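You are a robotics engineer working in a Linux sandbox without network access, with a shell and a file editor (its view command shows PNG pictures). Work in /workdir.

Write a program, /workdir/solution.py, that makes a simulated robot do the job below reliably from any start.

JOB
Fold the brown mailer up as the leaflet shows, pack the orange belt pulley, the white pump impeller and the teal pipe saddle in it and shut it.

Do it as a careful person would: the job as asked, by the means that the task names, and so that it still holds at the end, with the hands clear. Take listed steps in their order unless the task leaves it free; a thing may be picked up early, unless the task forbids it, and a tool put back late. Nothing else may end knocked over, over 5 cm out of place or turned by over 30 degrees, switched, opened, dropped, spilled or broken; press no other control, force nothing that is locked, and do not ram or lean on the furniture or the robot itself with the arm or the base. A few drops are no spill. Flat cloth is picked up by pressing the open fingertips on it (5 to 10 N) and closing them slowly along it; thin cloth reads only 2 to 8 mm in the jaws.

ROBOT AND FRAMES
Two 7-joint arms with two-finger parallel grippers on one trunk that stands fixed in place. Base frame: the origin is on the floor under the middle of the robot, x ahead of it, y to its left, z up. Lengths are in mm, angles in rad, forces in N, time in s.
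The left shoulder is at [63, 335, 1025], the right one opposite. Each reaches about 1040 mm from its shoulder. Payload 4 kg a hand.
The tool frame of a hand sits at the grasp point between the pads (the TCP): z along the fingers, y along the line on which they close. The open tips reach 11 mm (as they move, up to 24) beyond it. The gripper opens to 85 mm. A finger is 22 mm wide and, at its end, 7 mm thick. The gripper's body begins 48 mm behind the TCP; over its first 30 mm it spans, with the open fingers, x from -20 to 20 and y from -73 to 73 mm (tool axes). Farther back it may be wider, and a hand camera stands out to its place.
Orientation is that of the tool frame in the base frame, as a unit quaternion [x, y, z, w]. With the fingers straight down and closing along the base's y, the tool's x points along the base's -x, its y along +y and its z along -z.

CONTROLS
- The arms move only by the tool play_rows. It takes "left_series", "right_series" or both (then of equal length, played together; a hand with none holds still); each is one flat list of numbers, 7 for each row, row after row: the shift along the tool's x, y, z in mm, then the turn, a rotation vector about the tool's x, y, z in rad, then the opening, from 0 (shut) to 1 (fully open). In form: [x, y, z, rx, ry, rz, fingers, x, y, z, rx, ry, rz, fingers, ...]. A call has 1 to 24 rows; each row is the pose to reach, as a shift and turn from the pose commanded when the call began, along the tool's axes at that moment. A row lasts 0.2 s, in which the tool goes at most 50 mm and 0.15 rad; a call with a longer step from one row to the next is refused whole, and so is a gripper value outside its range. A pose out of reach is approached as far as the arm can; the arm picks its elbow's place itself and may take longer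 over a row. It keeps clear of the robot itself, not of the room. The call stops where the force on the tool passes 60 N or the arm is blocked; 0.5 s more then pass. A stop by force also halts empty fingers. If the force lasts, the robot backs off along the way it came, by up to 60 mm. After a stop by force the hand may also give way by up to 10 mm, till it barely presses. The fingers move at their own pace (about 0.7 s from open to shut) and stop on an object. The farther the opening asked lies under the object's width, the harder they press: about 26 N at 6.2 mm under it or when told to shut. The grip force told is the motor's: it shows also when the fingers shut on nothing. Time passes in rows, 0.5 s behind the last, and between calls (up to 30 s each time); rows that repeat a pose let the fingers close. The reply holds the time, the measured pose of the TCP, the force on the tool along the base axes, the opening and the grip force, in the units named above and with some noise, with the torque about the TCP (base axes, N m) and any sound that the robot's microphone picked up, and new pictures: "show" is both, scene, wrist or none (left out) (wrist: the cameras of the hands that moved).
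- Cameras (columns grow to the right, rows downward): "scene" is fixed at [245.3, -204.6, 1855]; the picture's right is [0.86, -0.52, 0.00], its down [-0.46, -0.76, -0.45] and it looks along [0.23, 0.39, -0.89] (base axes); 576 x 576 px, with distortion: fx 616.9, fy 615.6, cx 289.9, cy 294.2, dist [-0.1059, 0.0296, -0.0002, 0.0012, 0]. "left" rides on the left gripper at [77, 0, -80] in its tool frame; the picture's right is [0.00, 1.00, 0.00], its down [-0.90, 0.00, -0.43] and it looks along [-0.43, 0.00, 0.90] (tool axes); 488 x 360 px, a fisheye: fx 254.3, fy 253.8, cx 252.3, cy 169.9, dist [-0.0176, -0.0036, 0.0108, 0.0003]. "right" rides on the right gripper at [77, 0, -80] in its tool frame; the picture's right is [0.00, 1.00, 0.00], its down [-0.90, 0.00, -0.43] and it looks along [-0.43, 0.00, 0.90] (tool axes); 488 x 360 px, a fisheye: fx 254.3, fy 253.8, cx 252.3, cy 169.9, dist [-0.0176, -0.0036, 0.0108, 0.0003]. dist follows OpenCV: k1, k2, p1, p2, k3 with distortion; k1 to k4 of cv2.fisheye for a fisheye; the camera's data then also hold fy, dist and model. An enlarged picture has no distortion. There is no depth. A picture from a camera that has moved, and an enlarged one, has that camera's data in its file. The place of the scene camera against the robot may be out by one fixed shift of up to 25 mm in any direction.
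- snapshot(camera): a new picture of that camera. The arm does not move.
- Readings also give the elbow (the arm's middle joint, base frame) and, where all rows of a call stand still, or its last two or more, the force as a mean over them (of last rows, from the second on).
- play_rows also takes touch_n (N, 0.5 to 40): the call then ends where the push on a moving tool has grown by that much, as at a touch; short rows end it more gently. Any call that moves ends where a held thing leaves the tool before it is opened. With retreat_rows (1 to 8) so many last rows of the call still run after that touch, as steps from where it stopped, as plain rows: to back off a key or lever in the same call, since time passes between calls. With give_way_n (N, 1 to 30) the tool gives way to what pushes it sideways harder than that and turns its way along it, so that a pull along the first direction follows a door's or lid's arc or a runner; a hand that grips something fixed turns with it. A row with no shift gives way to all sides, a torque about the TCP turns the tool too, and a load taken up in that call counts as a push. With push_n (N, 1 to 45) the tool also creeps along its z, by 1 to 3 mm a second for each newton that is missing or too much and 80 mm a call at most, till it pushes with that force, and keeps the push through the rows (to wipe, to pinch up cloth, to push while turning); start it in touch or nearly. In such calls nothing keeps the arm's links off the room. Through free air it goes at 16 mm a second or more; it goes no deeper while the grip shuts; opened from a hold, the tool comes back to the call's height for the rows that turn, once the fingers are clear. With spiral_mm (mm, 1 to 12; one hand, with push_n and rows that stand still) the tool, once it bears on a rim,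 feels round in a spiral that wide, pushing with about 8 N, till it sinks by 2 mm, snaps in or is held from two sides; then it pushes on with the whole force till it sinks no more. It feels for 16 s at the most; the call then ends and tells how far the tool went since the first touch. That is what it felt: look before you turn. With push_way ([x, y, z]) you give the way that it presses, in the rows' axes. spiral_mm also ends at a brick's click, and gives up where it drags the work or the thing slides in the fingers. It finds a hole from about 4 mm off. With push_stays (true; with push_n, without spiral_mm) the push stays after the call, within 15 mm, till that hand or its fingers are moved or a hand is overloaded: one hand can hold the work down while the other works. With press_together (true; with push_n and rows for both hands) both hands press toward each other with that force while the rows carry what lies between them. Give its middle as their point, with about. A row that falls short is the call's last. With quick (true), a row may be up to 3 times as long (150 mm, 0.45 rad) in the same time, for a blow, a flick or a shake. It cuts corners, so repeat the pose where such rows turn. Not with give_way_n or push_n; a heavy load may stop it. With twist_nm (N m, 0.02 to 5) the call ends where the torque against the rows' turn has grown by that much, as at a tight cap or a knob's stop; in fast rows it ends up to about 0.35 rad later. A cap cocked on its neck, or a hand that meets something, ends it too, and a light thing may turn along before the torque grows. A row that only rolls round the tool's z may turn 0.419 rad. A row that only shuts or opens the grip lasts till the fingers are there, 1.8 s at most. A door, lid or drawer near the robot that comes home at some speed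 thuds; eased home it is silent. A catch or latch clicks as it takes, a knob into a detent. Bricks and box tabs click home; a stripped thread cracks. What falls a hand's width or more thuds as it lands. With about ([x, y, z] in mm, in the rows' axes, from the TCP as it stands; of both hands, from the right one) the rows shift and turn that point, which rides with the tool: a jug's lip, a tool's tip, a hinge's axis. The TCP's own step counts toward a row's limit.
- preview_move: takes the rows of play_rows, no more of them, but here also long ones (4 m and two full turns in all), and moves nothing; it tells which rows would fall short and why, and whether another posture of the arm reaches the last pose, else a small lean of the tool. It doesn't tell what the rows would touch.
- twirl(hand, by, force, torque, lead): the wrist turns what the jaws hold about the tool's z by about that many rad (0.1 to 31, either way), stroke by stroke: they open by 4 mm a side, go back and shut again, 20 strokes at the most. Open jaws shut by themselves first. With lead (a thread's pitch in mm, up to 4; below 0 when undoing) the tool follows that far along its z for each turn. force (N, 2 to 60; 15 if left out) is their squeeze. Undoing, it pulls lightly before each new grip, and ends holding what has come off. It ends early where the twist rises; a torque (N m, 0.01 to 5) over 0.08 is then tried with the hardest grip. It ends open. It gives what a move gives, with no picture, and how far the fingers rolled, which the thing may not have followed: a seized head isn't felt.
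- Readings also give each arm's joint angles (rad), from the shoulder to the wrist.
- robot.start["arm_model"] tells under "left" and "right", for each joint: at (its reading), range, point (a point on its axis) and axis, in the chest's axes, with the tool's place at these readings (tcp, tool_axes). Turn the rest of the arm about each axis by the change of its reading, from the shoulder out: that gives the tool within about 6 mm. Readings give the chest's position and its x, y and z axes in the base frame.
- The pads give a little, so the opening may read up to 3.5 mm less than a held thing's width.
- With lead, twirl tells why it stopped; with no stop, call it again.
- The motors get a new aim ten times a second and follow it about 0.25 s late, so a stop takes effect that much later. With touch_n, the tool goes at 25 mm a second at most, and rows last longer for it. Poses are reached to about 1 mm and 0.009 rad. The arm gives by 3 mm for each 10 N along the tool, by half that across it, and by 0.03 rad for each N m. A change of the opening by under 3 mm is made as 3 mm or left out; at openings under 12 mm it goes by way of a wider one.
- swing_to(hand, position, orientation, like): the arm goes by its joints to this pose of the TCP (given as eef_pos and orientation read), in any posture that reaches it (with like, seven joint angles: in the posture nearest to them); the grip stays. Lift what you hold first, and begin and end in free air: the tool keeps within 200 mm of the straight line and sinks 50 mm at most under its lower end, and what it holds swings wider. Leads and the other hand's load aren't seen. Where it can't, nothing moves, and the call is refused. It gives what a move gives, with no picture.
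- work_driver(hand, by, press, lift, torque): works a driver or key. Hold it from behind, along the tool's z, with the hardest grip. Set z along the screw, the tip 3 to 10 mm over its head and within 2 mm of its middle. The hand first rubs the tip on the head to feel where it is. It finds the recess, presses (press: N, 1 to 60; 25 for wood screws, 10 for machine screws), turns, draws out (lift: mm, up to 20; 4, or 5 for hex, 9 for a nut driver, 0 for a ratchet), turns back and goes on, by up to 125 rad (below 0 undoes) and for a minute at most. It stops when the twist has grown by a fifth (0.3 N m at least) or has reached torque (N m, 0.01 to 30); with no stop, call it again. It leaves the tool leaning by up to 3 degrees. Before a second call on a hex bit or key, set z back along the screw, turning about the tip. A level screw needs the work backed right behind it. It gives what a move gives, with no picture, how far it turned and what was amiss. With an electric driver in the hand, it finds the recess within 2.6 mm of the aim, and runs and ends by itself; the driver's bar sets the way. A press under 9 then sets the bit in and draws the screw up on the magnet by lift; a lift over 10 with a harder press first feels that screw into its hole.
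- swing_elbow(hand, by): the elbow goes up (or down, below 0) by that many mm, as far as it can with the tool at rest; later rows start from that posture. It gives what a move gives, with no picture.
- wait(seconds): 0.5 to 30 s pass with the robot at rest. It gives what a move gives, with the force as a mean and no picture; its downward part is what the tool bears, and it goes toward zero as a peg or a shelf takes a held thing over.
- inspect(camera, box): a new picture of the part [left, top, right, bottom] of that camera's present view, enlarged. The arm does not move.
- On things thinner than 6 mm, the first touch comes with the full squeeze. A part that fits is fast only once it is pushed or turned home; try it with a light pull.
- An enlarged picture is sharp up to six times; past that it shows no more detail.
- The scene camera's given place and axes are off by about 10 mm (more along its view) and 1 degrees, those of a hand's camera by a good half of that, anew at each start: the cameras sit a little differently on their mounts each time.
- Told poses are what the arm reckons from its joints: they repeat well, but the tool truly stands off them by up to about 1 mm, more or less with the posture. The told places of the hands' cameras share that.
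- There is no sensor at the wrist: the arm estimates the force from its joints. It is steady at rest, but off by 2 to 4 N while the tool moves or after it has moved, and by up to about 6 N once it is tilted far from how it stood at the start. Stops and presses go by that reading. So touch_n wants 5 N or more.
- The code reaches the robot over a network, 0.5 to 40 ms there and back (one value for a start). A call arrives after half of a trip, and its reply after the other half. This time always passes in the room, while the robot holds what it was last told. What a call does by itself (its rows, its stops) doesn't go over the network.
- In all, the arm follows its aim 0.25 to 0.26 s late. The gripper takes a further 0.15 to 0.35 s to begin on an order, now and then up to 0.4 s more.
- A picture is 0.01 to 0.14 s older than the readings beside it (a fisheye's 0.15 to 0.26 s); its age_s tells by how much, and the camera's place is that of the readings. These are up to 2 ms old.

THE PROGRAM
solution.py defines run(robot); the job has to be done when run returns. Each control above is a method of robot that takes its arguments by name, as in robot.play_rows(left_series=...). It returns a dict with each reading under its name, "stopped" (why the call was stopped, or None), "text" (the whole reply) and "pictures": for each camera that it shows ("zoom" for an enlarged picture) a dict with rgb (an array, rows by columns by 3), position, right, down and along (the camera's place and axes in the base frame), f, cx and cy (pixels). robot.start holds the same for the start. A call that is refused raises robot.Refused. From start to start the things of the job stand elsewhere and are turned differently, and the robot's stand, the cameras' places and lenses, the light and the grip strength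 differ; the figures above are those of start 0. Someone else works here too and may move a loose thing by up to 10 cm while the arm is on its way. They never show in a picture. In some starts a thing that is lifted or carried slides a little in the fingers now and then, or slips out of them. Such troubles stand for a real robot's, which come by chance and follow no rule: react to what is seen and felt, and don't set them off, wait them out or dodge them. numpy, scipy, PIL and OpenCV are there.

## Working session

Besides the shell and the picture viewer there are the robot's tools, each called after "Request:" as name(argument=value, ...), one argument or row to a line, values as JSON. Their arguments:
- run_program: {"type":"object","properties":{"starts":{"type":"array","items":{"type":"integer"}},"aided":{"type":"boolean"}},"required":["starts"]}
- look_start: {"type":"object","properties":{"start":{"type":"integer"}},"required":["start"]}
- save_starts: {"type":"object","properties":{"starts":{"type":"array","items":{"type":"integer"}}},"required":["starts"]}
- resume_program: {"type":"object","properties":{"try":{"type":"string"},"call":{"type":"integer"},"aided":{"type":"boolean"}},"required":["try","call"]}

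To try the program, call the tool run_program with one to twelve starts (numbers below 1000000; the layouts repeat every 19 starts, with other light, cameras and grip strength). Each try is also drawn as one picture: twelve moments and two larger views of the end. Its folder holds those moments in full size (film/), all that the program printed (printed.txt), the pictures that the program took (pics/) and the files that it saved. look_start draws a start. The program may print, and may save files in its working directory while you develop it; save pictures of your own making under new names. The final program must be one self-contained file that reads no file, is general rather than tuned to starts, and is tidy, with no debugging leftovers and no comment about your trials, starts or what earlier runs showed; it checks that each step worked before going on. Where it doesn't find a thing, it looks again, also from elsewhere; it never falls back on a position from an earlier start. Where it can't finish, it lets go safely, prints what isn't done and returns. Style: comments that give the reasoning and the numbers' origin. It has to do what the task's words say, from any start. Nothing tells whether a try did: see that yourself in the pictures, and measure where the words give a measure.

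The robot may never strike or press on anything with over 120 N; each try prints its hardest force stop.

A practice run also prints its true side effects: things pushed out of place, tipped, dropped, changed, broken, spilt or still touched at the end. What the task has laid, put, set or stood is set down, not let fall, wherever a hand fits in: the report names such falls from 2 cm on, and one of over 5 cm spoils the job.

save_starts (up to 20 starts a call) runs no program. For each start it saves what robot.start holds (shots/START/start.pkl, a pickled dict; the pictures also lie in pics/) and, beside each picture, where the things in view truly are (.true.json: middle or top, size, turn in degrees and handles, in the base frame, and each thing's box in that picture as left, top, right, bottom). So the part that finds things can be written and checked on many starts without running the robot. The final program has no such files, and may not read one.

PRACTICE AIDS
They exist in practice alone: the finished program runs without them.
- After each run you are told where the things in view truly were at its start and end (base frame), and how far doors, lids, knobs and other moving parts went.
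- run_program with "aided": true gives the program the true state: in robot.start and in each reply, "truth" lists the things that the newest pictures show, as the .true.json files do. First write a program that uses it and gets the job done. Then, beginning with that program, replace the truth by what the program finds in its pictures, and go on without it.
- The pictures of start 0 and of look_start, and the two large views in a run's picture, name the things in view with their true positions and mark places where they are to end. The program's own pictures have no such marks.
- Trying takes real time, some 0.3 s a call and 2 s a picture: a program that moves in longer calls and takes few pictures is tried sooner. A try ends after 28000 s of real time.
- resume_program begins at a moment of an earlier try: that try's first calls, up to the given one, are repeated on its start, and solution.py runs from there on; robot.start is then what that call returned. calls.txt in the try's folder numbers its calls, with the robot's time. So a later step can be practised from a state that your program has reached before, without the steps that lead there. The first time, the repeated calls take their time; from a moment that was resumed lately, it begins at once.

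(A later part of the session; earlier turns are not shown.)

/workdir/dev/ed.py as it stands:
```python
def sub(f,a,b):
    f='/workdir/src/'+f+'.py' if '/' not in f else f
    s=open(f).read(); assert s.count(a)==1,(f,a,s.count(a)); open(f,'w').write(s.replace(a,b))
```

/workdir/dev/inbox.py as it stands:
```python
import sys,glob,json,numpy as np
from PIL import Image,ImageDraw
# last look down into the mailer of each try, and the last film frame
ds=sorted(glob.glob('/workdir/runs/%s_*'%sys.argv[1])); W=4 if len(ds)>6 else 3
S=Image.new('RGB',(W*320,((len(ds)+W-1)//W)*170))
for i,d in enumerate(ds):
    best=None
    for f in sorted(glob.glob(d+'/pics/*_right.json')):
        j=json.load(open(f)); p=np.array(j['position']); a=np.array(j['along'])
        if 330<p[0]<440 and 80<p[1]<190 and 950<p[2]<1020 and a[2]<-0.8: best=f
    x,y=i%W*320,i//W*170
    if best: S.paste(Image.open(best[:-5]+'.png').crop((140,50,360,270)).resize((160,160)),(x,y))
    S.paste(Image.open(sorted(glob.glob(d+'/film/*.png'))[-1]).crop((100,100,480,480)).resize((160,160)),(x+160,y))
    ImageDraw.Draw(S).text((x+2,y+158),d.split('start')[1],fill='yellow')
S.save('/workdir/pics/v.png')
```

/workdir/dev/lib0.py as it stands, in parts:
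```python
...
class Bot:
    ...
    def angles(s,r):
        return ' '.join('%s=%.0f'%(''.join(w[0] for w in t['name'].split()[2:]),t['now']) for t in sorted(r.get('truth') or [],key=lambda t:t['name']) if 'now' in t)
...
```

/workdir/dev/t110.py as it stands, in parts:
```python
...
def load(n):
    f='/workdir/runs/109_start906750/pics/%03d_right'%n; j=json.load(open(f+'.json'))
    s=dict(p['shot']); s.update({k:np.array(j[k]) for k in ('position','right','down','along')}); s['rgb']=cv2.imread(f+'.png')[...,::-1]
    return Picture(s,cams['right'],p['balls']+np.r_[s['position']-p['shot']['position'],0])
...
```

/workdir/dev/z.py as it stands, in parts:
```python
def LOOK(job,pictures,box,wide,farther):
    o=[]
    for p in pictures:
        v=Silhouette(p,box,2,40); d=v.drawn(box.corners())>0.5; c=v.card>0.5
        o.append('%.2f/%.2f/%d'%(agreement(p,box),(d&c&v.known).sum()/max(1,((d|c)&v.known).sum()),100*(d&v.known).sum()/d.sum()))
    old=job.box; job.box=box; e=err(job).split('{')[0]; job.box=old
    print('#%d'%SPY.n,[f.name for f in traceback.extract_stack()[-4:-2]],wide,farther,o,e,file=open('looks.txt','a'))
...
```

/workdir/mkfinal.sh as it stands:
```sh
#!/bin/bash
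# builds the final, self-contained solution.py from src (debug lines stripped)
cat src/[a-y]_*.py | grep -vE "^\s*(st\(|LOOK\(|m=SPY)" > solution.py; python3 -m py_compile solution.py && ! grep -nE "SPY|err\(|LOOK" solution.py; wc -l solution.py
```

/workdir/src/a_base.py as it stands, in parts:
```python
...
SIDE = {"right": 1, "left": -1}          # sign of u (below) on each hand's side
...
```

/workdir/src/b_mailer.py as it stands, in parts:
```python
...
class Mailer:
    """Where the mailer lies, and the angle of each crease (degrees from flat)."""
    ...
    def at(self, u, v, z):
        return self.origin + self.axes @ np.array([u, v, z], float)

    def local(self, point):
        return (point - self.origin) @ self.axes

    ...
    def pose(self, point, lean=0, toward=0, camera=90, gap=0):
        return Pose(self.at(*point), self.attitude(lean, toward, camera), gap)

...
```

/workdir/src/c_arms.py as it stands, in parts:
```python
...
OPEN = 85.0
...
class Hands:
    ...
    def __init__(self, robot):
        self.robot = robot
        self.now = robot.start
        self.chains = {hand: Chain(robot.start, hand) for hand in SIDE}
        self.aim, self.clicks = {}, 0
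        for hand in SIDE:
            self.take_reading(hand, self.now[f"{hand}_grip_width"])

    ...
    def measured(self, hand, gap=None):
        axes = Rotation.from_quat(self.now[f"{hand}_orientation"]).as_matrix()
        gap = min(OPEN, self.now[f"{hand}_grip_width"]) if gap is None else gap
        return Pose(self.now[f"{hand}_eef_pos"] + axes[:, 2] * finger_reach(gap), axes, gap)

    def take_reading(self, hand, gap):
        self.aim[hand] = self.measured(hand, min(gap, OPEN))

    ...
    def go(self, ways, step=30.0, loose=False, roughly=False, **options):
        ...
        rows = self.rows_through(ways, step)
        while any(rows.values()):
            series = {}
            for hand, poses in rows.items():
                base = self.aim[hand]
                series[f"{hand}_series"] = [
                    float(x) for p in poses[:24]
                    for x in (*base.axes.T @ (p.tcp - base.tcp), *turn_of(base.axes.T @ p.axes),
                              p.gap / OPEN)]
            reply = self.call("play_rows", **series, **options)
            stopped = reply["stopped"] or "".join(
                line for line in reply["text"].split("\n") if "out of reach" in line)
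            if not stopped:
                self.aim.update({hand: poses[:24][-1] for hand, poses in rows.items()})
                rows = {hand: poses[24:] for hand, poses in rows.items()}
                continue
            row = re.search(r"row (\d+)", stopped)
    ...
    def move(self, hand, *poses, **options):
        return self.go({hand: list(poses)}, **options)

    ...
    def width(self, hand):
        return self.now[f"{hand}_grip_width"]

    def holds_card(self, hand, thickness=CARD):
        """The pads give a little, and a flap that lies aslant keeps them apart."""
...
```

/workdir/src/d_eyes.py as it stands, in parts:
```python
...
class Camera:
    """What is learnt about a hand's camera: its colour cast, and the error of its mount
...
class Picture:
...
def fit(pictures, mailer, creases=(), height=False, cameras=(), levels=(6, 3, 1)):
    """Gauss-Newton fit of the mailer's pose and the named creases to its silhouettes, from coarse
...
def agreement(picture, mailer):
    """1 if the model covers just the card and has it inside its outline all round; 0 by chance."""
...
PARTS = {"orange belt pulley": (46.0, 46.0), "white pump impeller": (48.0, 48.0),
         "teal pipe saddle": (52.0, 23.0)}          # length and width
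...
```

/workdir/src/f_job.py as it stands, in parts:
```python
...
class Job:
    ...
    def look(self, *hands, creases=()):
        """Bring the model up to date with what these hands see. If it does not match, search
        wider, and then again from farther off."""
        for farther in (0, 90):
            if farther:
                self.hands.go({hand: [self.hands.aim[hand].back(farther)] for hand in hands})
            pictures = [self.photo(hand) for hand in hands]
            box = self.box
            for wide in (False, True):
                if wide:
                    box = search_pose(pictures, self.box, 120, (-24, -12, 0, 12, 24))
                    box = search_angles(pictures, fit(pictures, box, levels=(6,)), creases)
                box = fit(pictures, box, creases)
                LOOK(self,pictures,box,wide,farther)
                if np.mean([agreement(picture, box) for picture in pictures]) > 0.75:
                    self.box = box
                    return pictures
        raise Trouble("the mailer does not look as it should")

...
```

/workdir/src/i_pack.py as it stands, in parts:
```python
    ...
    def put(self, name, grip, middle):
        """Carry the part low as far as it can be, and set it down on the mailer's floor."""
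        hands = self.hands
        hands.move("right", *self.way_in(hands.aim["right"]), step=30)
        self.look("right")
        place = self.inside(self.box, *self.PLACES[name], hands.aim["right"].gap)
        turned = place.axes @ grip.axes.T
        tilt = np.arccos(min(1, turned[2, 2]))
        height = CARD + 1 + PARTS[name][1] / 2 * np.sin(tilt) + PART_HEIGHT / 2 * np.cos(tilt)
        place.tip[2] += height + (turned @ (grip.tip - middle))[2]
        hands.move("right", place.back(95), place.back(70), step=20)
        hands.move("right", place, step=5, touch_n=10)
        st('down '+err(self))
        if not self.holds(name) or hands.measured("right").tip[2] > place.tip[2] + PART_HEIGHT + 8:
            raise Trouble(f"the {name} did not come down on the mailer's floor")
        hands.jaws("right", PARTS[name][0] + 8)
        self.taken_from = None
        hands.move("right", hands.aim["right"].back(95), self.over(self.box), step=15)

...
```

View /workdir/pics/v.png

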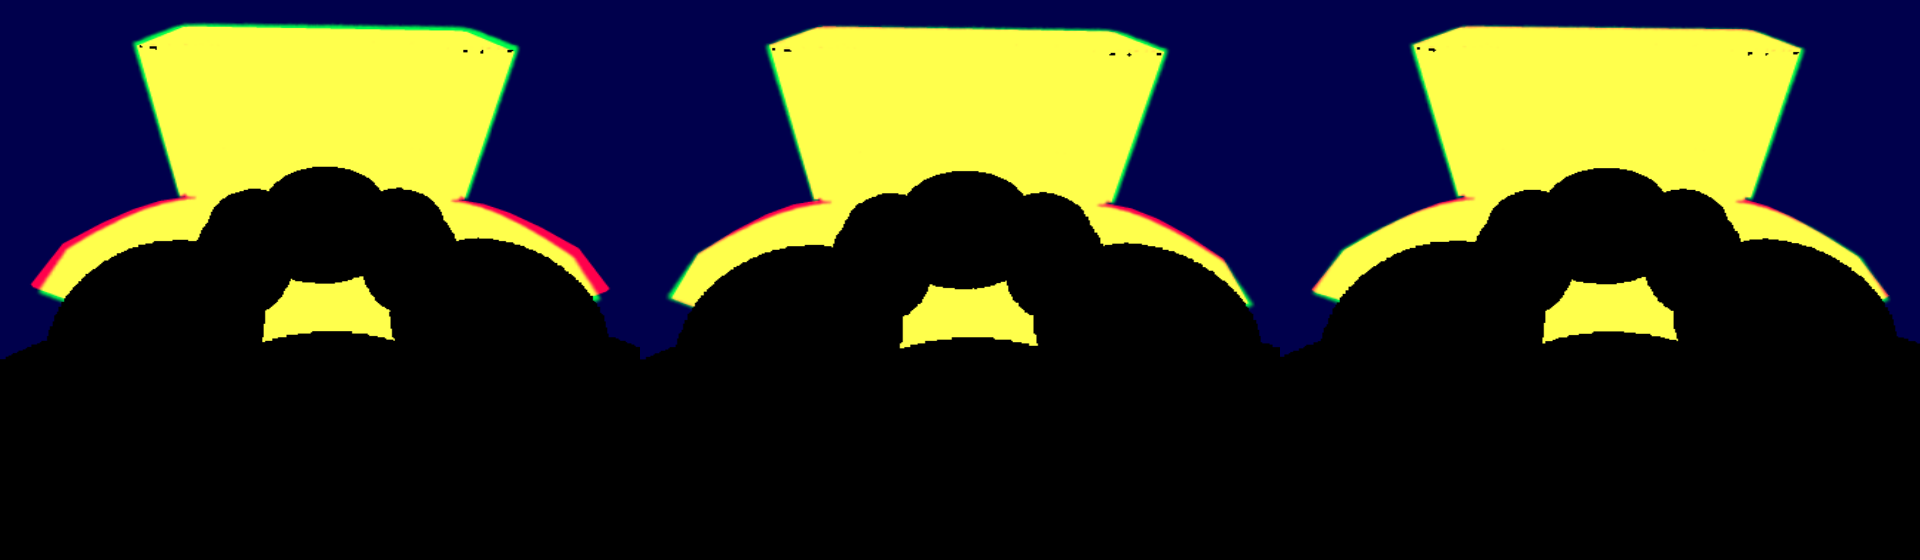

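```bash
cd /workdir && python3 - <<'EOF'
import glob,re,collections,numpy as np
D=collections.defaultdict(list)
for f in sorted(glob.glob('runs/*/looks.txt')):
    r=int(f.split('/')[1][:3])
    if r<77 or r==106: continue
    for l in open(f):
        m=re.match(r"#(\d+) \[(.*?)\] (\w+) (\d+) \[(.*?)\]",l)
        if not m: continue
        a=np.mean([float(x.strip(" '").split('/')[0]) for x in m[5].split(',')])
        D[m[2].replace("'","")].append((a,r,m[3]))
for k,v in D.items():
    a=sorted(x[0] for x in v); print('%-42s n%3d'%(k,len(a)),'low',np.round(a[:5],2),'med %.2f'%np.median(a),'wide',sum(x[2]=='True' for x in v))
EOF
```

```text
pack, put                                  n 56 low [0.89 0.9  0.9  0.9  0.9 ] med 0.95 wide 0
take_side, peek                            n 59 low [0.91 0.92 0.92 0.92 0.92] med 0.94 wide 0
bend_tuck, peek                            n 21 low [0.88 0.89 0.89 0.89 0.89] med 0.90 wide 0
bend_tuck, until_folded                    n 21 low [0.92 0.93 0.93 0.93 0.93] med 0.93 wide 0
fold_wing, peek                            n 42 low [0.92 0.92 0.93 0.93 0.93] med 0.93 wide 0
fold_wing, until_folded                    n 42 low [0.95 0.95 0.95 0.95 0.95] med 0.96 wide 0
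press_left_wall, peek                      n 21 low [0.94 0.94 0.95 0.95 0.95] med 0.95 wide 0
shut_lid, peek                             n 21 low [0.94 0.94 0.94 0.94 0.94] med 0.94 wide 0
drive, shut_lid                            n  1 low [0.98] med 0.98 wide 0
take_front_wall, bring_to_edge             n 40 low [0.94 0.94 0.94 0.95 0.96] med 0.97 wide 0
take_front_wall, raise_front_wall          n 19 low [0.96 0.96 0.96 0.96 0.96] med 0.98 wide 0
overbend_back_wall, peek                   n 17 low [0.97 0.97 0.97 0.98 0.98] med 0.98 wide 0
fold_ears, peek                            n 34 low [0.97 0.97 0.97 0.97 0.97] med 0.97 wide 0
fold_ears, until_folded                    n 34 low [0.97 0.97 0.97 0.97 0.97] med 0.97 wide 0
curl_side, peek                            n 35 low [0.91 0.94 0.94 0.95 0.95] med 0.97 wide 0
g, shut_lid                                n 20 low [0.95 0.97 0.97 0.97 0.97] med 0.98 wide 0
drive, bring_to_edge                       n  4 low [0.98 0.98 0.98 0.98] med 0.97 wide 0
drive, raise_front_wall                    n  2 low [0.98 0.98] med 0.98 wide 0
pack, seen_in_mailer                       n 23 low [0.39 0.86 0.87 0.88 0.92] med 0.94 wide 1
put, shoved                                n  1 low [0.97] med 0.97 wide 0
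pack, contents                             n 11 low [0.86 0.88 0.93 0.93 0.93] med 0.93 wide 0
tidy, contents                             n 13 low [0.86 0.87 0.93 0.93 0.93] med 0.94 wide 0
```

```bash
cd /workdir && python3 - <<'EOF'
exec(open('/workdir/dev/ed.py').read())
sub('f_job','''        """Bring the model up to date with what these hands see. If it does not match, search
        wider, and then again from farther off."""
''','''        """Bring the model up to date with what these hands see. If it does not match, search
        wider, allowing for flaps that have been brushed, and then again from farther off."""
        flaps = [name for name in ("lid", "tuck", "left wing", "right wing") if name not in creases]
''')
sub('f_job','''                box = fit(pictures, box, creases)
                LOOK''','''                box = fit(pictures, box, [*creases, *flaps] if wide else creases)
                LOOK''')
sub('i_pack','''        self.look("right")
        place =''','''        self.look("right", creases=["lid"])
        place =''')
sub('i_pack','''        self.look("right")
        self.hands.move("right", self.box.pose((-20''','''        self.look("right", creases=["lid"])
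        self.hands.move("right", self.box.pose((-20''')
sub('c_arms','''            self.take_reading(hand, self.now[f"{hand}_grip_width"])''','''            self.take_reading(hand)''')
sub('c_arms','''        gap = min(OPEN, self.now[f"{hand}_grip_width"]) if gap is None else gap''','''        gap = self.width(hand) if gap is None else gap''')
sub('c_arms','''    def take_reading(self, hand, gap):
        self.aim[hand] = self.measured(hand, min(gap, OPEN))''','''    def take_reading(self, hand, gap=None):
        self.aim[hand] = self.measured(hand, gap)''')
sub('c_arms','''                              p.gap / OPEN)]''','''                              np.clip(p.gap / OPEN, 0, 1))]''')
sub('c_arms','''        return self.now[f"{hand}_grip_width"]

    def holds_card''','''        return min(OPEN, self.now[f"{hand}_grip_width"])

    def holds_card''')
EOF
grep -n "take_reading\|measured(" src/*.py | cut -c1-140
cat > dev/t111.py <<'EOF'
# all stored packing looks: pose error and agreement with the lid fixed / free / all flaps free
import pickle,sys,glob
exec(''.join(l for f in sorted(glob.glob('/workdir/src/[a-e]_*.py')) for l in open(f)))
np.set_printoptions(precision=2,suppress=True,linewidth=160)
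R=[]
for f in sorted(glob.glob('/workdir/runs/*/pics.pkl')):
    if int(f.split('/')[3][:3])<78: continue
    P=pickle.load(open(f,'rb')); cams={h:Camera() for h in SIDE}
    if not P or P[0]['n']>20: continue
    for p in P:
        c=cams[p['hand']]; c.mount=p['mount']
        if c.cast is None: Picture(p['shot'],c,p['balls'])
        if not p['box'] or p['hand']!='right': continue
        box=Mailer(*p['box']); at=box.local(np.array(p['shot']['position']))
        if not(abs(at[0])<15 and abs(at[1]+80)<15 and abs(at[2]-234)<15): continue
        balls=p['balls']; T=p['truth']
        for name in PARTS:
            if T[name]['centre'][2]>800: balls=np.vstack([balls,[*T[name]['centre'],32]])
        pic=Picture(p['shot'],c,balls); m=T['brown mailer']; row=[]
        for cr in ([],['lid'],['lid','tuck','left wing','right wing']):
            b=fit([pic],box,cr); row+=[agreement(pic,b),b.origin[0]-m['centre'][0],b.origin[1]-m['centre'][1],b.angles['lid']-T['lid']['now']]
        R.append(row)
R=np.array(R); print(len(R)); print('min',R.min(0)); print('mean',R.mean(0)); print('max',R.max(0)); print('sd',R.std(0))
EOF
python3 dev/t111.py
```

```text
src/c_arms.py:183:            self.take_reading(hand)
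src/c_arms.py:192:    def measured(self, hand, gap=None):
src/c_arms.py:197:    def take_reading(self, hand, gap=None):
src/c_arms.py:198:        self.aim[hand] = self.measured(hand, gap)
src/c_arms.py:242:                self.take_reading(hand, poses[0].gap)
src/c_arms.py:284:        self.take_reading(hand, self.aim[hand].gap)
src/c_arms.py:291:            pose = self.measured(hand)
src/f_job.py:139:        height = self.hands.measured("left").tip[2] - CARD
src/i_pack.py:118:        if hands.measured("right").tip[2] < grip.tip[2] + 5:        # or a finger stands on something
src/i_pack.py:139:        if not self.holds(name) or hands.measured("right").tip[2] > place.tip[2] + PART_HEIGHT + 8:
src/i_pack.py:211:                felt, near = False, self.lying_at(*self.hands.measured("right").tip[:2])
src/j_lid.py:102:            home = hands.measured("right").tip[2] < pressing(94, 40, 56).tip[2] + 6
src/j_lid.py:103:            st('pressed %.1f'%(hands.measured("right").tip[2]-pressing(94, 40, 56).tip[2]))
92
min [ 0.86 -1.75 -0.64  1.65  0.92 -2.47 -0.59 -7.55  0.93 -2.78 -0.64  4.78]
mean [ 0.94  1.03  0.89  2.85  0.96  0.12  0.91 -3.26  0.97 -0.16  0.87  8.15]
max [ 0.98  2.86  2.5   4.41  0.99  1.73  2.56 -1.59  0.99  1.42  2.57 13.79]
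sd [0.03 1.09 0.79 0.62 0.02 1.05 0.8  1.28 0.02 1.06 0.8  2.73]
```

```bash
cd /workdir && ./mkfinal.sh && md5sum solution.py && cp solution.py solution_111.py
python3 dev/inbox.py 109 >/dev/null
```

```text
1690 solution.py
817301ecfbc8242d5e30de3f8317e22d  solution.py
```

Request:
run_program(
  starts=[906750,774935,252491,170980,745196,901754,224036,504477,825427,828888,554824,179666],
)

```text
start 906750: the program ran to its end; ended at 843 s after 394 calls; force stops 0; side effects: none; picture: runs/111_start906750/film.png
truly, at the start (base frame, mm): brown mailer middle [502.0, 78.0, 741.0], turned -108.0 degrees; orange belt pulley middle [444.0, -357.0, 752.0], turned -32.0 degrees; brown mailer inside top [506.0, 76.0, 743.0], turned -108.0 degrees; white pump impeller middle [481.0, -298.0, 752.0], turned -32.0 degrees; teal pipe saddle middle [518.0, -239.0, 752.0], turned -32.0 degrees; grey order tray middle [481.0, -298.0, 744.0], turned -32.0 degrees; brown mailer front wall middle [421.0, 103.0, 741.0], turned to 0.0 degrees (shut 90.0, open 0.0); brown mailer left front ear middle [454.0, 206.0, 741.0], turned to -0.0 degrees (shut 90.0, open 0.0); brown mailer left outer wall middle [539.0, 194.0, 741.0], turned to -0.0 degrees (shut 90.0, open 0.0); brown mailer right front ear middle [389.0, 0.0, 741.0], turned to -0.0 degrees (shut 90.0, open 0.0); brown mailer back wall middle [583.0, 52.0, 741.0], turned to -0.0 degrees (shut 90.0, open 0.0); brown mailer right outer wall middle [465.0, -39.0, 741.0], turned to -0.0 degrees (shut 90.0, open 0.0); brown mailer left wall top middle [550.0, 230.0, 741.0], turned to -0.0 degrees (shut 90.0, open 0.0); brown mailer left back ear middle [614.0, 155.0, 741.0], turned to 0.0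 degrees (shut 90.0, open 0.0); brown mailer left inner wall middle [561.0, 265.0, 741.0], turned to -0.0 degrees (shut 90.0, open 0.0); brown mailer right wall top middle [454.0, -75.0, 741.0], turned to -0.0 degrees (shut 90.0, open 0.0)
truly, at the end (base frame, mm): brown mailer middle [482.0, 118.0, 741.0], turned -91.0 degrees; orange belt pulley middle [498.0, 78.0, 751.0], turned 26.0 degrees; brown mailer inside top [486.0, 118.0, 743.0], turned -91.0 degrees; teal pipe saddle middle [457.0, 119.0, 751.0], turned 89.0 degrees; grey order tray middle [481.0, -298.0, 744.0], turned -32.0 degrees; blue cloth middle [714.0, 515.0, 763.0], its own corners [[637.0, 539.0, 741.0], [644.0, 426.0, 747.0], [791.0, 549.0, 741.0], [698.0, 577.0, 758.0]], 21% lying open; brown mailer right wall top middle [480.0, 33.0, 809.0], turned to 90.7 degrees (shut 90.0, open 0.0); brown mailer left wall top middle [483.0, 203.0, 809.0], turned to 92.6 degrees (shut 90.0, open 0.0); brown mailer right outer wall middle [480.0, 29.0, 776.0], turned to 89.6 degrees (shut 90.0, open 0.0); brown mailer left outer wall middle [483.0, 206.0, 776.0], turned to 89.6 degrees (shut 90.0, open 0.0); brown mailer right lid wing middle [482.0, 41.0, 782.0], turned to 89.1 degrees (shut 90.0, open 0.0); brown mailer right inner wall middle [480.0, 37.0, 776.0], turned to 88.7 degrees (shut 90.0, open 0.0); brown mailer left lid wing middle [485.0, 195.0, 782.0], turned to 89.9 degrees (shut 90.0, open 0.0); brown mailer left inner wall middle [483.0, 199.0, 776.0], turned to 86.8 degrees (shut 90.0, open 0.0)
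truly, parts that move: brown mailer front wall turns from 90 (shut) to 0 (open) degrees: 0 at the start, -17.1 to 92.1 on the way, 89.3 at the end; brown mailer left front ear turns from 90 (shut) to 0 (open) degrees: -0 at the start, -0 to 150.2 on the way, 89.5 at the end; brown mailer left outer wall turns from 90 (shut) to 0 (open) degrees: -0 at the start, -0 to 90.4 on the way, 89.6 at the end; brown mailer right front ear turns from 90 (shut) to 0 (open) degrees: -0 at the start, -0 to 159 on the way, 89.4 at the end; brown mailer back wall turns from 90 (shut) to 0 (open) degrees: -0 at the start, -0.2 to 152.5 on the way, 91.1 at the end; brown mailer right outer wall turns from 90 (shut) to 0 (open) degrees: -0 at the start, -0.6 to 90.4 on the way, 89.6 at the end; brown mailer left wall top turns from 90 (shut) to 0 (open) degrees: -0 at the start, -0 to 98.4 on the way, 92.6 at the end; brown mailer left back ear turns from 90 (shut) to 0 (open) degrees: 0 at the start, -44 to 161.2 on the way, 90 at the end
The mailer is folded, packed and shut.

start 774935: the program ran to its end; ended at 835 s after 395 calls; force stops 0; side effects: none; picture: runs/111_start774935/film.png
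truly, at the start (base frame, mm): brown mailer middle [349.0, 47.0, 741.0], turned -96.0 degrees; orange belt pulley middle [374.0, -289.0, 752.0], turned -56.0 degrees; brown mailer inside top [353.0, 47.0, 743.0], turned -96.0 degrees; white pump impeller middle [431.0, -249.0, 752.0], turned -56.0 degrees; teal pipe saddle middle [489.0, -210.0, 752.0], turned -56.0 degrees; brown mailer back wall middle [434.0, 38.0, 741.0], turned to -0.0 degrees (shut 90.0, open 0.0); brown mailer left back ear middle [444.0, 145.0, 741.0], turned to 0.0 degrees (shut 90.0, open 0.0); brown mailer lid middle [517.0, 29.0, 741.0], turned to -0.0 degrees (shut 90.0, open 0.0); grey order tray middle [431.0, -249.0, 744.0], turned -56.0 degrees; brown mailer left lid wing middle [528.0, 130.0, 741.0], turned to 0.0 degrees (shut 90.0, open 0.0); brown mailer left outer wall middle [362.0, 169.0, 741.0], turned to -0.0 degrees (shut 90.0, open 0.0); brown mailer right back ear middle [420.0, -69.0, 741.0], turned to 0.0 degrees (shut 90.0, open 0.0); brown mailer left wall top middle [366.0, 206.0, 741.0], turned to -0.0 degrees (shut 90.0, open 0.0); brown mailer tuck flap middle [597.0, 20.0, 741.0], turned to -0.0 degrees (shut 90.0, open 0.0); brown mailer right lid wing middle [505.0, -73.0, 741.0], turned to 0.0 degrees (shut 90.0, open 0.0); brown mailer left inner wall middle [370.0, 242.0, 741.0], turned to -0.0 degrees (shut 90.0, open 0.0)
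truly, at the end (base frame, mm): brown mailer middle [485.0, 116.0, 741.0], turned -92.0 degrees; orange belt pulley middle [499.0, 74.0, 751.0], turned -1.0 degrees; brown mailer inside top [489.0, 116.0, 743.0], turned -92.0 degrees; teal pipe saddle middle [460.0, 116.0, 751.0], turned 90.0 degrees; grey order tray middle [431.0, -249.0, 744.0], turned -56.0 degrees; blue cloth middle [614.0, 565.0, 763.0], its own corners [[537.0, 589.0, 741.0], [544.0, 476.0, 747.0], [691.0, 599.0, 741.0], [598.0, 627.0, 758.0]], 21% lying open; brown mailer left wall top middle [488.0, 201.0, 809.0], turned to 93.3 degrees (shut 90.0, open 0.0); brown mailer right wall top middle [483.0, 31.0, 810.0], turned to 89.3 degrees (shut 90.0, open 0.0); brown mailer left outer wall middle [488.0, 204.0, 776.0], turned to 89.6 degrees (shut 90.0, open 0.0); brown mailer right outer wall middle [483.0, 27.0, 776.0], turned to 89.6 degrees (shut 90.0, open 0.0); brown mailer right lid wing middle [485.0, 38.0, 782.0], turned to 89.1 degrees (shut 90.0, open 0.0); brown mailer left lid wing middle [489.0, 193.0, 782.0], turned to 90.6 degrees (shut 90.0, open 0.0); brown mailer right front ear middle [454.0, 32.0, 774.0], turned to 89.4 degrees (shut 90.0, open 0.0); brown mailer left inner wall middle [488.0, 197.0, 776.0], turned to 86.0 degrees (shut 90.0, open 0.0); brown mailer right inner wall middle [483.0, 35.0, 776.0], turned to 90.1 degrees (shut 90.0, open 0.0)
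truly, parts that move: brown mailer back wall turns from 90 (shut) to 0 (open) degrees: -0 at the start, -0 to 153.4 on the way, 91.1 at the end; brown mailer left back ear turns from 90 (shut) to 0 (open) degrees: 0 at the start, -47.3 to 156.1 on the way, 89.5 at the end; brown mailer lid turns from 90 (shut) to 0 (open) degrees: -0 at the start, -29.6 to 91.5 on the way, 91.4 at the end; brown mailer left lid wing turns from 90 (shut) to 0 (open) degrees: 0 at the start, 0 to 154.5 on the way, 90.6 at the end; brown mailer left outer wall turns from 90 (shut) to 0 (open) degrees: -0 at the start, -0.1 to 90.3 on the way, 89.6 at the end; brown mailer right back ear turns from 90 (shut) to 0 (open) degrees: 0 at the start, -47.3 to 153.1 on the way, 89.4 at the end; brown mailer left wall top turns from 90 (shut) to 0 (open) degrees: -0 at the start, -0 to 98.2 on the way, 93.3 at the end; brown mailer tuck flap turns from 90 (shut) to 0 (open) degrees: -0 at the start, -1.7 to 125 on the way, 88.2 at the end
The mailer is folded, packed and shut.

start 252491: the program ran to its end; ended at 851 s after 396 calls; force stops 0; side effects: none; picture: runs/111_start252491/film.png
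truly, at the start (base frame, mm): brown mailer middle [462.0, 342.0, 741.0], turned -118.0 degrees; orange belt pulley middle [661.0, -88.0, 752.0], turned 99.0 degrees; brown mailer inside top [466.0, 340.0, 743.0], turned -118.0 degrees; white pump impeller middle [592.0, -99.0, 752.0], turned 99.0 degrees; teal pipe saddle middle [524.0, -110.0, 752.0], turned 99.0 degrees; brown mailer right back ear middle [487.0, 207.0, 741.0], turned to 0.0 degrees (shut 90.0, open 0.0); brown mailer back wall middle [538.0, 302.0, 741.0], turned to -0.0 degrees (shut 90.0, open 0.0); brown mailer right outer wall middle [406.0, 233.0, 741.0], turned to -0.0 degrees (shut 90.0, open 0.0); brown mailer right wall top middle [388.0, 200.0, 741.0], turned to -0.0 degrees (shut 90.0, open 0.0); brown mailer right front ear middle [338.0, 285.0, 741.0], turned to -0.0 degrees (shut 90.0, open 0.0); brown mailer front wall middle [387.0, 381.0, 741.0], turned to 0.0 degrees (shut 90.0, open 0.0); brown mailer right lid wing middle [565.0, 173.0, 741.0], turned to 0.0 degrees (shut 90.0, open 0.0); brown mailer lid middle [612.0, 263.0, 741.0], turned to -0.0 degrees (shut 90.0, open 0.0); brown mailer right inner wall middle [371.0, 168.0, 741.0], turned to -0.0 degrees (shut 90.0, open 0.0); brown mailer left back ear middle [586.0, 398.0, 741.0], turned to 0.0 degrees (shut 90.0, open 0.0); brown mailer left outer wall middle [519.0, 450.0, 741.0], turned to -0.0 degrees (shut 90.0, open 0.0)
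truly, at the end (base frame, mm): brown mailer middle [481.0, 108.0, 741.0], turned -91.0 degrees; orange belt pulley middle [495.0, 68.0, 751.0], turned 152.0 degrees; brown mailer inside top [485.0, 108.0, 743.0], turned -91.0 degrees; teal pipe saddle middle [468.0, 109.0, 751.0], turned -92.0 degrees; grey order tray middle [592.0, -99.0, 744.0], turned 99.0 degrees; brown mailer left wall top middle [482.0, 193.0, 809.0], turned to 93.1 degrees (shut 90.0, open 0.0); brown mailer right wall top middle [480.0, 23.0, 809.0], turned to 91.3 degrees (shut 90.0, open 0.0); brown mailer left outer wall middle [482.0, 197.0, 776.0], turned to 89.6 degrees (shut 90.0, open 0.0); brown mailer right outer wall middle [480.0, 20.0, 776.0], turned to 89.6 degrees (shut 90.0, open 0.0); brown mailer left lid wing middle [484.0, 185.0, 782.0], turned to 91.5 degrees (shut 90.0, open 0.0); brown mailer right lid wing middle [482.0, 31.0, 782.0], turned to 89.7 degrees (shut 90.0, open 0.0); brown mailer right front ear middle [451.0, 23.0, 774.0], turned to 89.4 degrees (shut 90.0, open 0.0); brown mailer right inner wall middle [480.0, 27.0, 776.0], turned to 88.1 degrees (shut 90.0, open 0.0); blue cloth middle [714.0, 715.0, 763.0], its own corners [[637.0, 738.0, 741.0], [644.0, 626.0, 747.0], [791.0, 749.0, 741.0], [698.0, 776.0, 758.0]], 21% lying open
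truly, parts that move: brown mailer right back ear turns from 90 (shut) to 0 (open) degrees: 0 at the start, -44 to 158.2 on the way, 89.4 at the end; brown mailer back wall turns from 90 (shut) to 0 (open) degrees: -0 at the start, -0.9 to 152.5 on the way, 91.1 at the end; brown mailer right outer wall turns from 90 (shut) to 0 (open) degrees: -0 at the start, -0.1 to 90.4 on the way, 89.6 at the end; brown mailer right wall top turns from 90 (shut) to 0 (open) degrees: -0 at the start, -0 to 95.8 on the way, 91.3 at the end; brown mailer right front ear turns from 90 (shut) to 0 (open) degrees: -0 at the start, -0 to 154.2 on the way, 89.4 at the end; brown mailer front wall turns from 90 (shut) to 0 (open) degrees: 0 at the start, -16.6 to 91 on the way, 89.3 at the end; brown mailer right lid wing turns from 90 (shut) to 0 (open) degrees: 0 at the start, -11.1 to 154.4 on the way, 89.7 at the end; brown mailer lid turns from 90 (shut) to 0 (open) degrees: -0 at the start, -28.5 to 91.5 on the way, 91.4 at the end
The mailer is folded, packed and shut.

start 170980: the program ran to its end; ended at 882 s after 418 calls; force stops 0; side effects: none; picture: runs/111_start170980/film.png
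truly, at the start (base frame, mm): brown mailer middle [419.0, 193.0, 741.0], turned -153.0 degrees; orange belt pulley middle [502.0, -339.0, 752.0], turned -11.0 degrees; brown mailer inside top [421.0, 190.0, 743.0], turned -153.0 degrees; white pump impeller middle [516.0, -270.0, 752.0], turned -11.0 degrees; teal pipe saddle middle [530.0, -202.0, 752.0], turned -11.0 degrees; grey order tray middle [516.0, -270.0, 744.0], turned -11.0 degrees; brown mailer back wall middle [458.0, 117.0, 741.0], turned to -0.0 degrees (shut 90.0, open 0.0); brown mailer lid middle [495.0, 42.0, 741.0], turned to -0.0 degrees (shut 90.0, open 0.0); brown mailer right back ear middle [361.0, 70.0, 741.0], turned to 0.0 degrees (shut 90.0, open 0.0); brown mailer right lid wing middle [404.0, -3.0, 741.0], turned to 0.0 degrees (shut 90.0, open 0.0); brown mailer left back ear middle [553.0, 167.0, 741.0], turned to 0.0 degrees (shut 90.0, open 0.0); brown mailer left lid wing middle [586.0, 88.0, 741.0], turned to 0.0 degrees (shut 90.0, open 0.0); brown mailer right outer wall middle [310.0, 138.0, 741.0], turned to -0.0 degrees (shut 90.0, open 0.0); brown mailer tuck flap middle [531.0, -30.0, 741.0], turned to -0.0 degrees (shut 90.0, open 0.0); brown mailer left outer wall middle [528.0, 249.0, 741.0], turned to -0.0 degrees (shut 90.0, open 0.0); brown mailer right wall top middle [276.0, 121.0, 741.0], turned to -0.0 degrees (shut 90.0, open 0.0)
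truly, at the end (base frame, mm): brown mailer middle [482.0, 109.0, 741.0], turned -90.0 degrees; orange belt pulley middle [501.0, 69.0, 751.0], turned 44.0 degrees; brown mailer inside top [486.0, 109.0, 743.0], turned -90.0 degrees; teal pipe saddle middle [456.0, 110.0, 751.0], turned 90.0 degrees; grey order tray middle [516.0, -270.0, 744.0], turned -11.0 degrees; brown mailer left wall top middle [482.0, 194.0, 809.0], turned to 92.9 degrees (shut 90.0, open 0.0); brown mailer right lid wing middle [484.0, 32.0, 783.0], turned to 89.1 degrees (shut 90.0, open 0.0); brown mailer right front ear middle [453.0, 24.0, 774.0], turned to 89.4 degrees (shut 90.0, open 0.0); brown mailer left outer wall middle [482.0, 197.0, 776.0], turned to 89.6 degrees (shut 90.0, open 0.0); brown mailer right inner wall middle [482.0, 28.0, 776.0], turned to 88.3 degrees (shut 90.0, open 0.0); brown mailer left lid wing middle [484.0, 186.0, 783.0], turned to 89.1 degrees (shut 90.0, open 0.0)
truly, parts that move: brown mailer back wall turns from 90 (shut) to 0 (open) degrees: -0 at the start, -0 to 154.2 on the way, 91 at the end; brown mailer lid turns from 90 (shut) to 0 (open) degrees: -0 at the start, -30.9 to 91.5 on the way, 91.4 at the end; brown mailer right back ear turns from 90 (shut) to 0 (open) degrees: 0 at the start, -50.5 to 155.8 on the way, 89.5 at the end; brown mailer right lid wing turns from 90 (shut) to 0 (open) degrees: 0 at the start, -9.9 to 150.9 on the way, 89.1 at the end; brown mailer left back ear turns from 90 (shut) to 0 (open) degrees: 0 at the start, -50.5 to 154 on the way, 89.5 at the end; brown mailer left lid wing turns from 90 (shut) to 0 (open) degrees: 0 at the start, 0 to 150.2 on the way, 89.1 at the end; brown mailer right outer wall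 turns from 90 (shut) to 0 (open) degrees: -0 at the start, -0.1 to 90.4 on the way, 89.6 at the end; brown mailer tuck flap turns from 90 (shut) to 0 (open) degrees: -0 at the start, -1.9 to 123.6 on the way, 88.2 at the end
white pump impeller: the white pump impeller is not in the jaws
The mailer is folded, packed and shut.

start 745196: the program ran to its end; ended at 181 s after 81 calls; force stops 0; side effects: none; picture: runs/111_start745196/film.png
truly, at the start (base frame, mm): brown mailer middle [432.0, 213.0, 741.0], turned -121.0 degrees; orange belt pulley middle [469.0, -156.0, 752.0], turned -101.0 degrees; brown mailer inside top [435.0, 211.0, 743.0], turned -121.0 degrees; white pump impeller middle [538.0, -169.0, 752.0], turned -101.0 degrees; teal pipe saddle middle [606.0, -183.0, 752.0], turned -101.0 degrees; grey order tray middle [538.0, -169.0, 744.0], turned -101.0 degrees; brown mailer left back ear middle [560.0, 261.0, 741.0], turned to 0.0 degrees (shut 90.0, open 0.0); brown mailer back wall middle [505.0, 168.0, 741.0], turned to -0.0 degrees (shut 90.0, open 0.0); brown mailer left outer wall middle [496.0, 318.0, 741.0], turned to -0.0 degrees (shut 90.0, open 0.0); brown mailer left wall top middle [515.0, 350.0, 741.0], turned to -0.0 degrees (shut 90.0, open 0.0); brown mailer left front ear middle [416.0, 349.0, 741.0], turned to -0.0 degrees (shut 90.0, open 0.0); brown mailer front wall middle [359.0, 258.0, 741.0], turned to 0.0 degrees (shut 90.0, open 0.0); brown mailer left lid wing middle [629.0, 212.0, 741.0], turned to 0.0 degrees (shut 90.0, open 0.0); brown mailer left inner wall middle [534.0, 381.0, 741.0], turned to -0.0 degrees (shut 90.0, open 0.0); brown mailer lid middle [576.0, 125.0, 741.0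], turned to -0.0 degrees (shut 90.0, open 0.0); brown mailer right back ear middle [447.0, 78.0, 741.0], turned to 0.0 degrees (shut 90.0, open 0.0)
truly, at the end (base frame, mm): brown mailer middle [317.0, 183.0, 742.0], turned -90.0 degrees; orange belt pulley middle [469.0, -156.0, 752.0], turned -101.0 degrees; brown mailer inside top [321.0, 183.0, 743.0], turned -90.0 degrees; white pump impeller middle [538.0, -169.0, 752.0], turned -101.0 degrees; teal pipe saddle middle [606.0, -183.0, 752.0], turned -101.0 degrees; brown mailer right front ear middle [239.0, 75.0, 759.0], turned to -0.0 degrees (shut 90.0, open 0.0); brown mailer front wall middle [238.0, 182.0, 759.0], turned to 35.4 degrees (shut 90.0, open 0.0); brown mailer right outer wall middle [317.0, 60.0, 742.0], turned to 0.3 degrees (shut 90.0, open 0.0); brown mailer right wall top middle [317.0, 23.0, 742.0], turned to -0.3 degrees (shut 90.0, open 0.0); brown mailer left front ear middle [239.0, 290.0, 759.0], turned to -0.0 degrees (shut 90.0, open 0.0); brown mailer right inner wall middle [317.0, -14.0, 742.0], turned to -0.2 degrees (shut 90.0, open 0.0); brown mailer right back ear middle [401.0, 75.0, 743.0], turned to 0.0 degrees (shut 90.0, open 0.0); brown mailer back wall middle [403.0, 183.0, 743.0], turned to -1.3 degrees (shut 90.0, open 0.0); brown mailer left outer wall middle [317.0, 305.0, 742.0], turned to 0.3 degrees (shut 90.0, open 0.0); brown mailer left back ear middle [401.0, 290.0, 743.0], turned to 0.2 degrees (shut 90.0, open 0.0); brown mailer left wall top middle [317.0, 342.0, 742.0], turned to -0.3 degrees (shut 90.0, open 0.0)
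truly, parts that move: brown mailer left back ear turns from 90 (shut) to 0 (open) degrees: 0 at the start, 0 to 0.2 on the way, 0.2 at the end; brown mailer back wall turns from 90 (shut) to 0 (open) degrees: -0 at the start, -1.7 to 6.1 on the way, -1.3 at the end; brown mailer left outer wall turns from 90 (shut) to 0 (open) degrees: -0 at the start, -0 to 0.3 on the way, 0.3 at the end; brown mailer left wall top turns from 90 (shut) to 0 (open) degrees: -0 at the start, -0.3 to -0 on the way, -0.3 at the end; brown mailer left front ear turns from 90 (shut) to 0 (open) degrees: -0 at the start, -0 to -0 on the way, -0 at the end; brown mailer front wall turns from 90 (shut) to 0 (open) degrees: 0 at the start, 0 to 65.3 on the way, 35.4 at the end; brown mailer left lid wing turns from 90 (shut) to 0 (open) degrees: 0 at the start, 0 to 0.1 on the way, 0.1 at the end; brown mailer left inner wall turns from 90 (shut) to 0 (open) degrees: -0 at the start, -0 to -0 on the way, 0 at the end
Stopped: right hand out of reach, approached as far as the arm can: row 10 (row 10: joint 3, 7 at its end (1 is at the shoulder); short by 5.0 mm and 0.017 rad). Not done: fold up its front and back; fold in its ears; roll over and lock its sides; pack the orange belt pulley; pack the white pump impeller; pack the teal pipe saddle; fold its tuck and wings; shut it.
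The right hand could not get right away: right hand out of reach, approached as far as the arm can: row 2 (row 2: joint 3, 7 at its end (1 is at the shoulder); short by 10.0 mm and 0.017 rad)

start 901754: the program ran to its end; ended at 167 s after 76 calls; force stops 0; side effects: parcel front is still touched; picture: runs/111_start901754/film.png
truly, at the start (base frame, mm): brown mailer middle [416.0, 256.0, 741.0], turned -104.0 degrees; orange belt pulley middle [597.0, -94.0, 752.0], turned -150.0 degrees; brown mailer inside top [420.0, 255.0, 743.0], turned -104.0 degrees; white pump impeller middle [632.0, -155.0, 752.0], turned -150.0 degrees; teal pipe saddle middle [667.0, -215.0, 752.0], turned -150.0 degrees; brown mailer back wall middle [499.0, 235.0, 741.0], turned to -0.0 degrees (shut 90.0, open 0.0); grey order tray middle [632.0, -155.0, 744.0], turned -150.0 degrees; brown mailer left back ear middle [524.0, 340.0, 741.0], turned to 0.0 degrees (shut 90.0, open 0.0); brown mailer left outer wall middle [446.0, 375.0, 741.0], turned to -0.0 degrees (shut 90.0, open 0.0); brown mailer lid middle [580.0, 215.0, 741.0], turned to -0.0 degrees (shut 90.0, open 0.0); brown mailer left wall top middle [455.0, 411.0, 741.0], turned to -0.0 degrees (shut 90.0, open 0.0); brown mailer front wall middle [333.0, 277.0, 741.0], turned to -0.0 degrees (shut 90.0, open 0.0); brown mailer left lid wing middle [605.0, 314.0, 741.0], turned to 0.0 degrees (shut 90.0, open 0.0); brown mailer left front ear middle [361.0, 381.0, 741.0], turned to -0.0 degrees (shut 90.0, open 0.0); brown mailer right back ear middle [471.0, 131.0, 741.0], turned to 0.0 degrees (shut 90.0, open 0.0); brown mailer right outer wall middle [386.0, 138.0, 741.0], turned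 to -0.0 degrees (shut 90.0, open 0.0)
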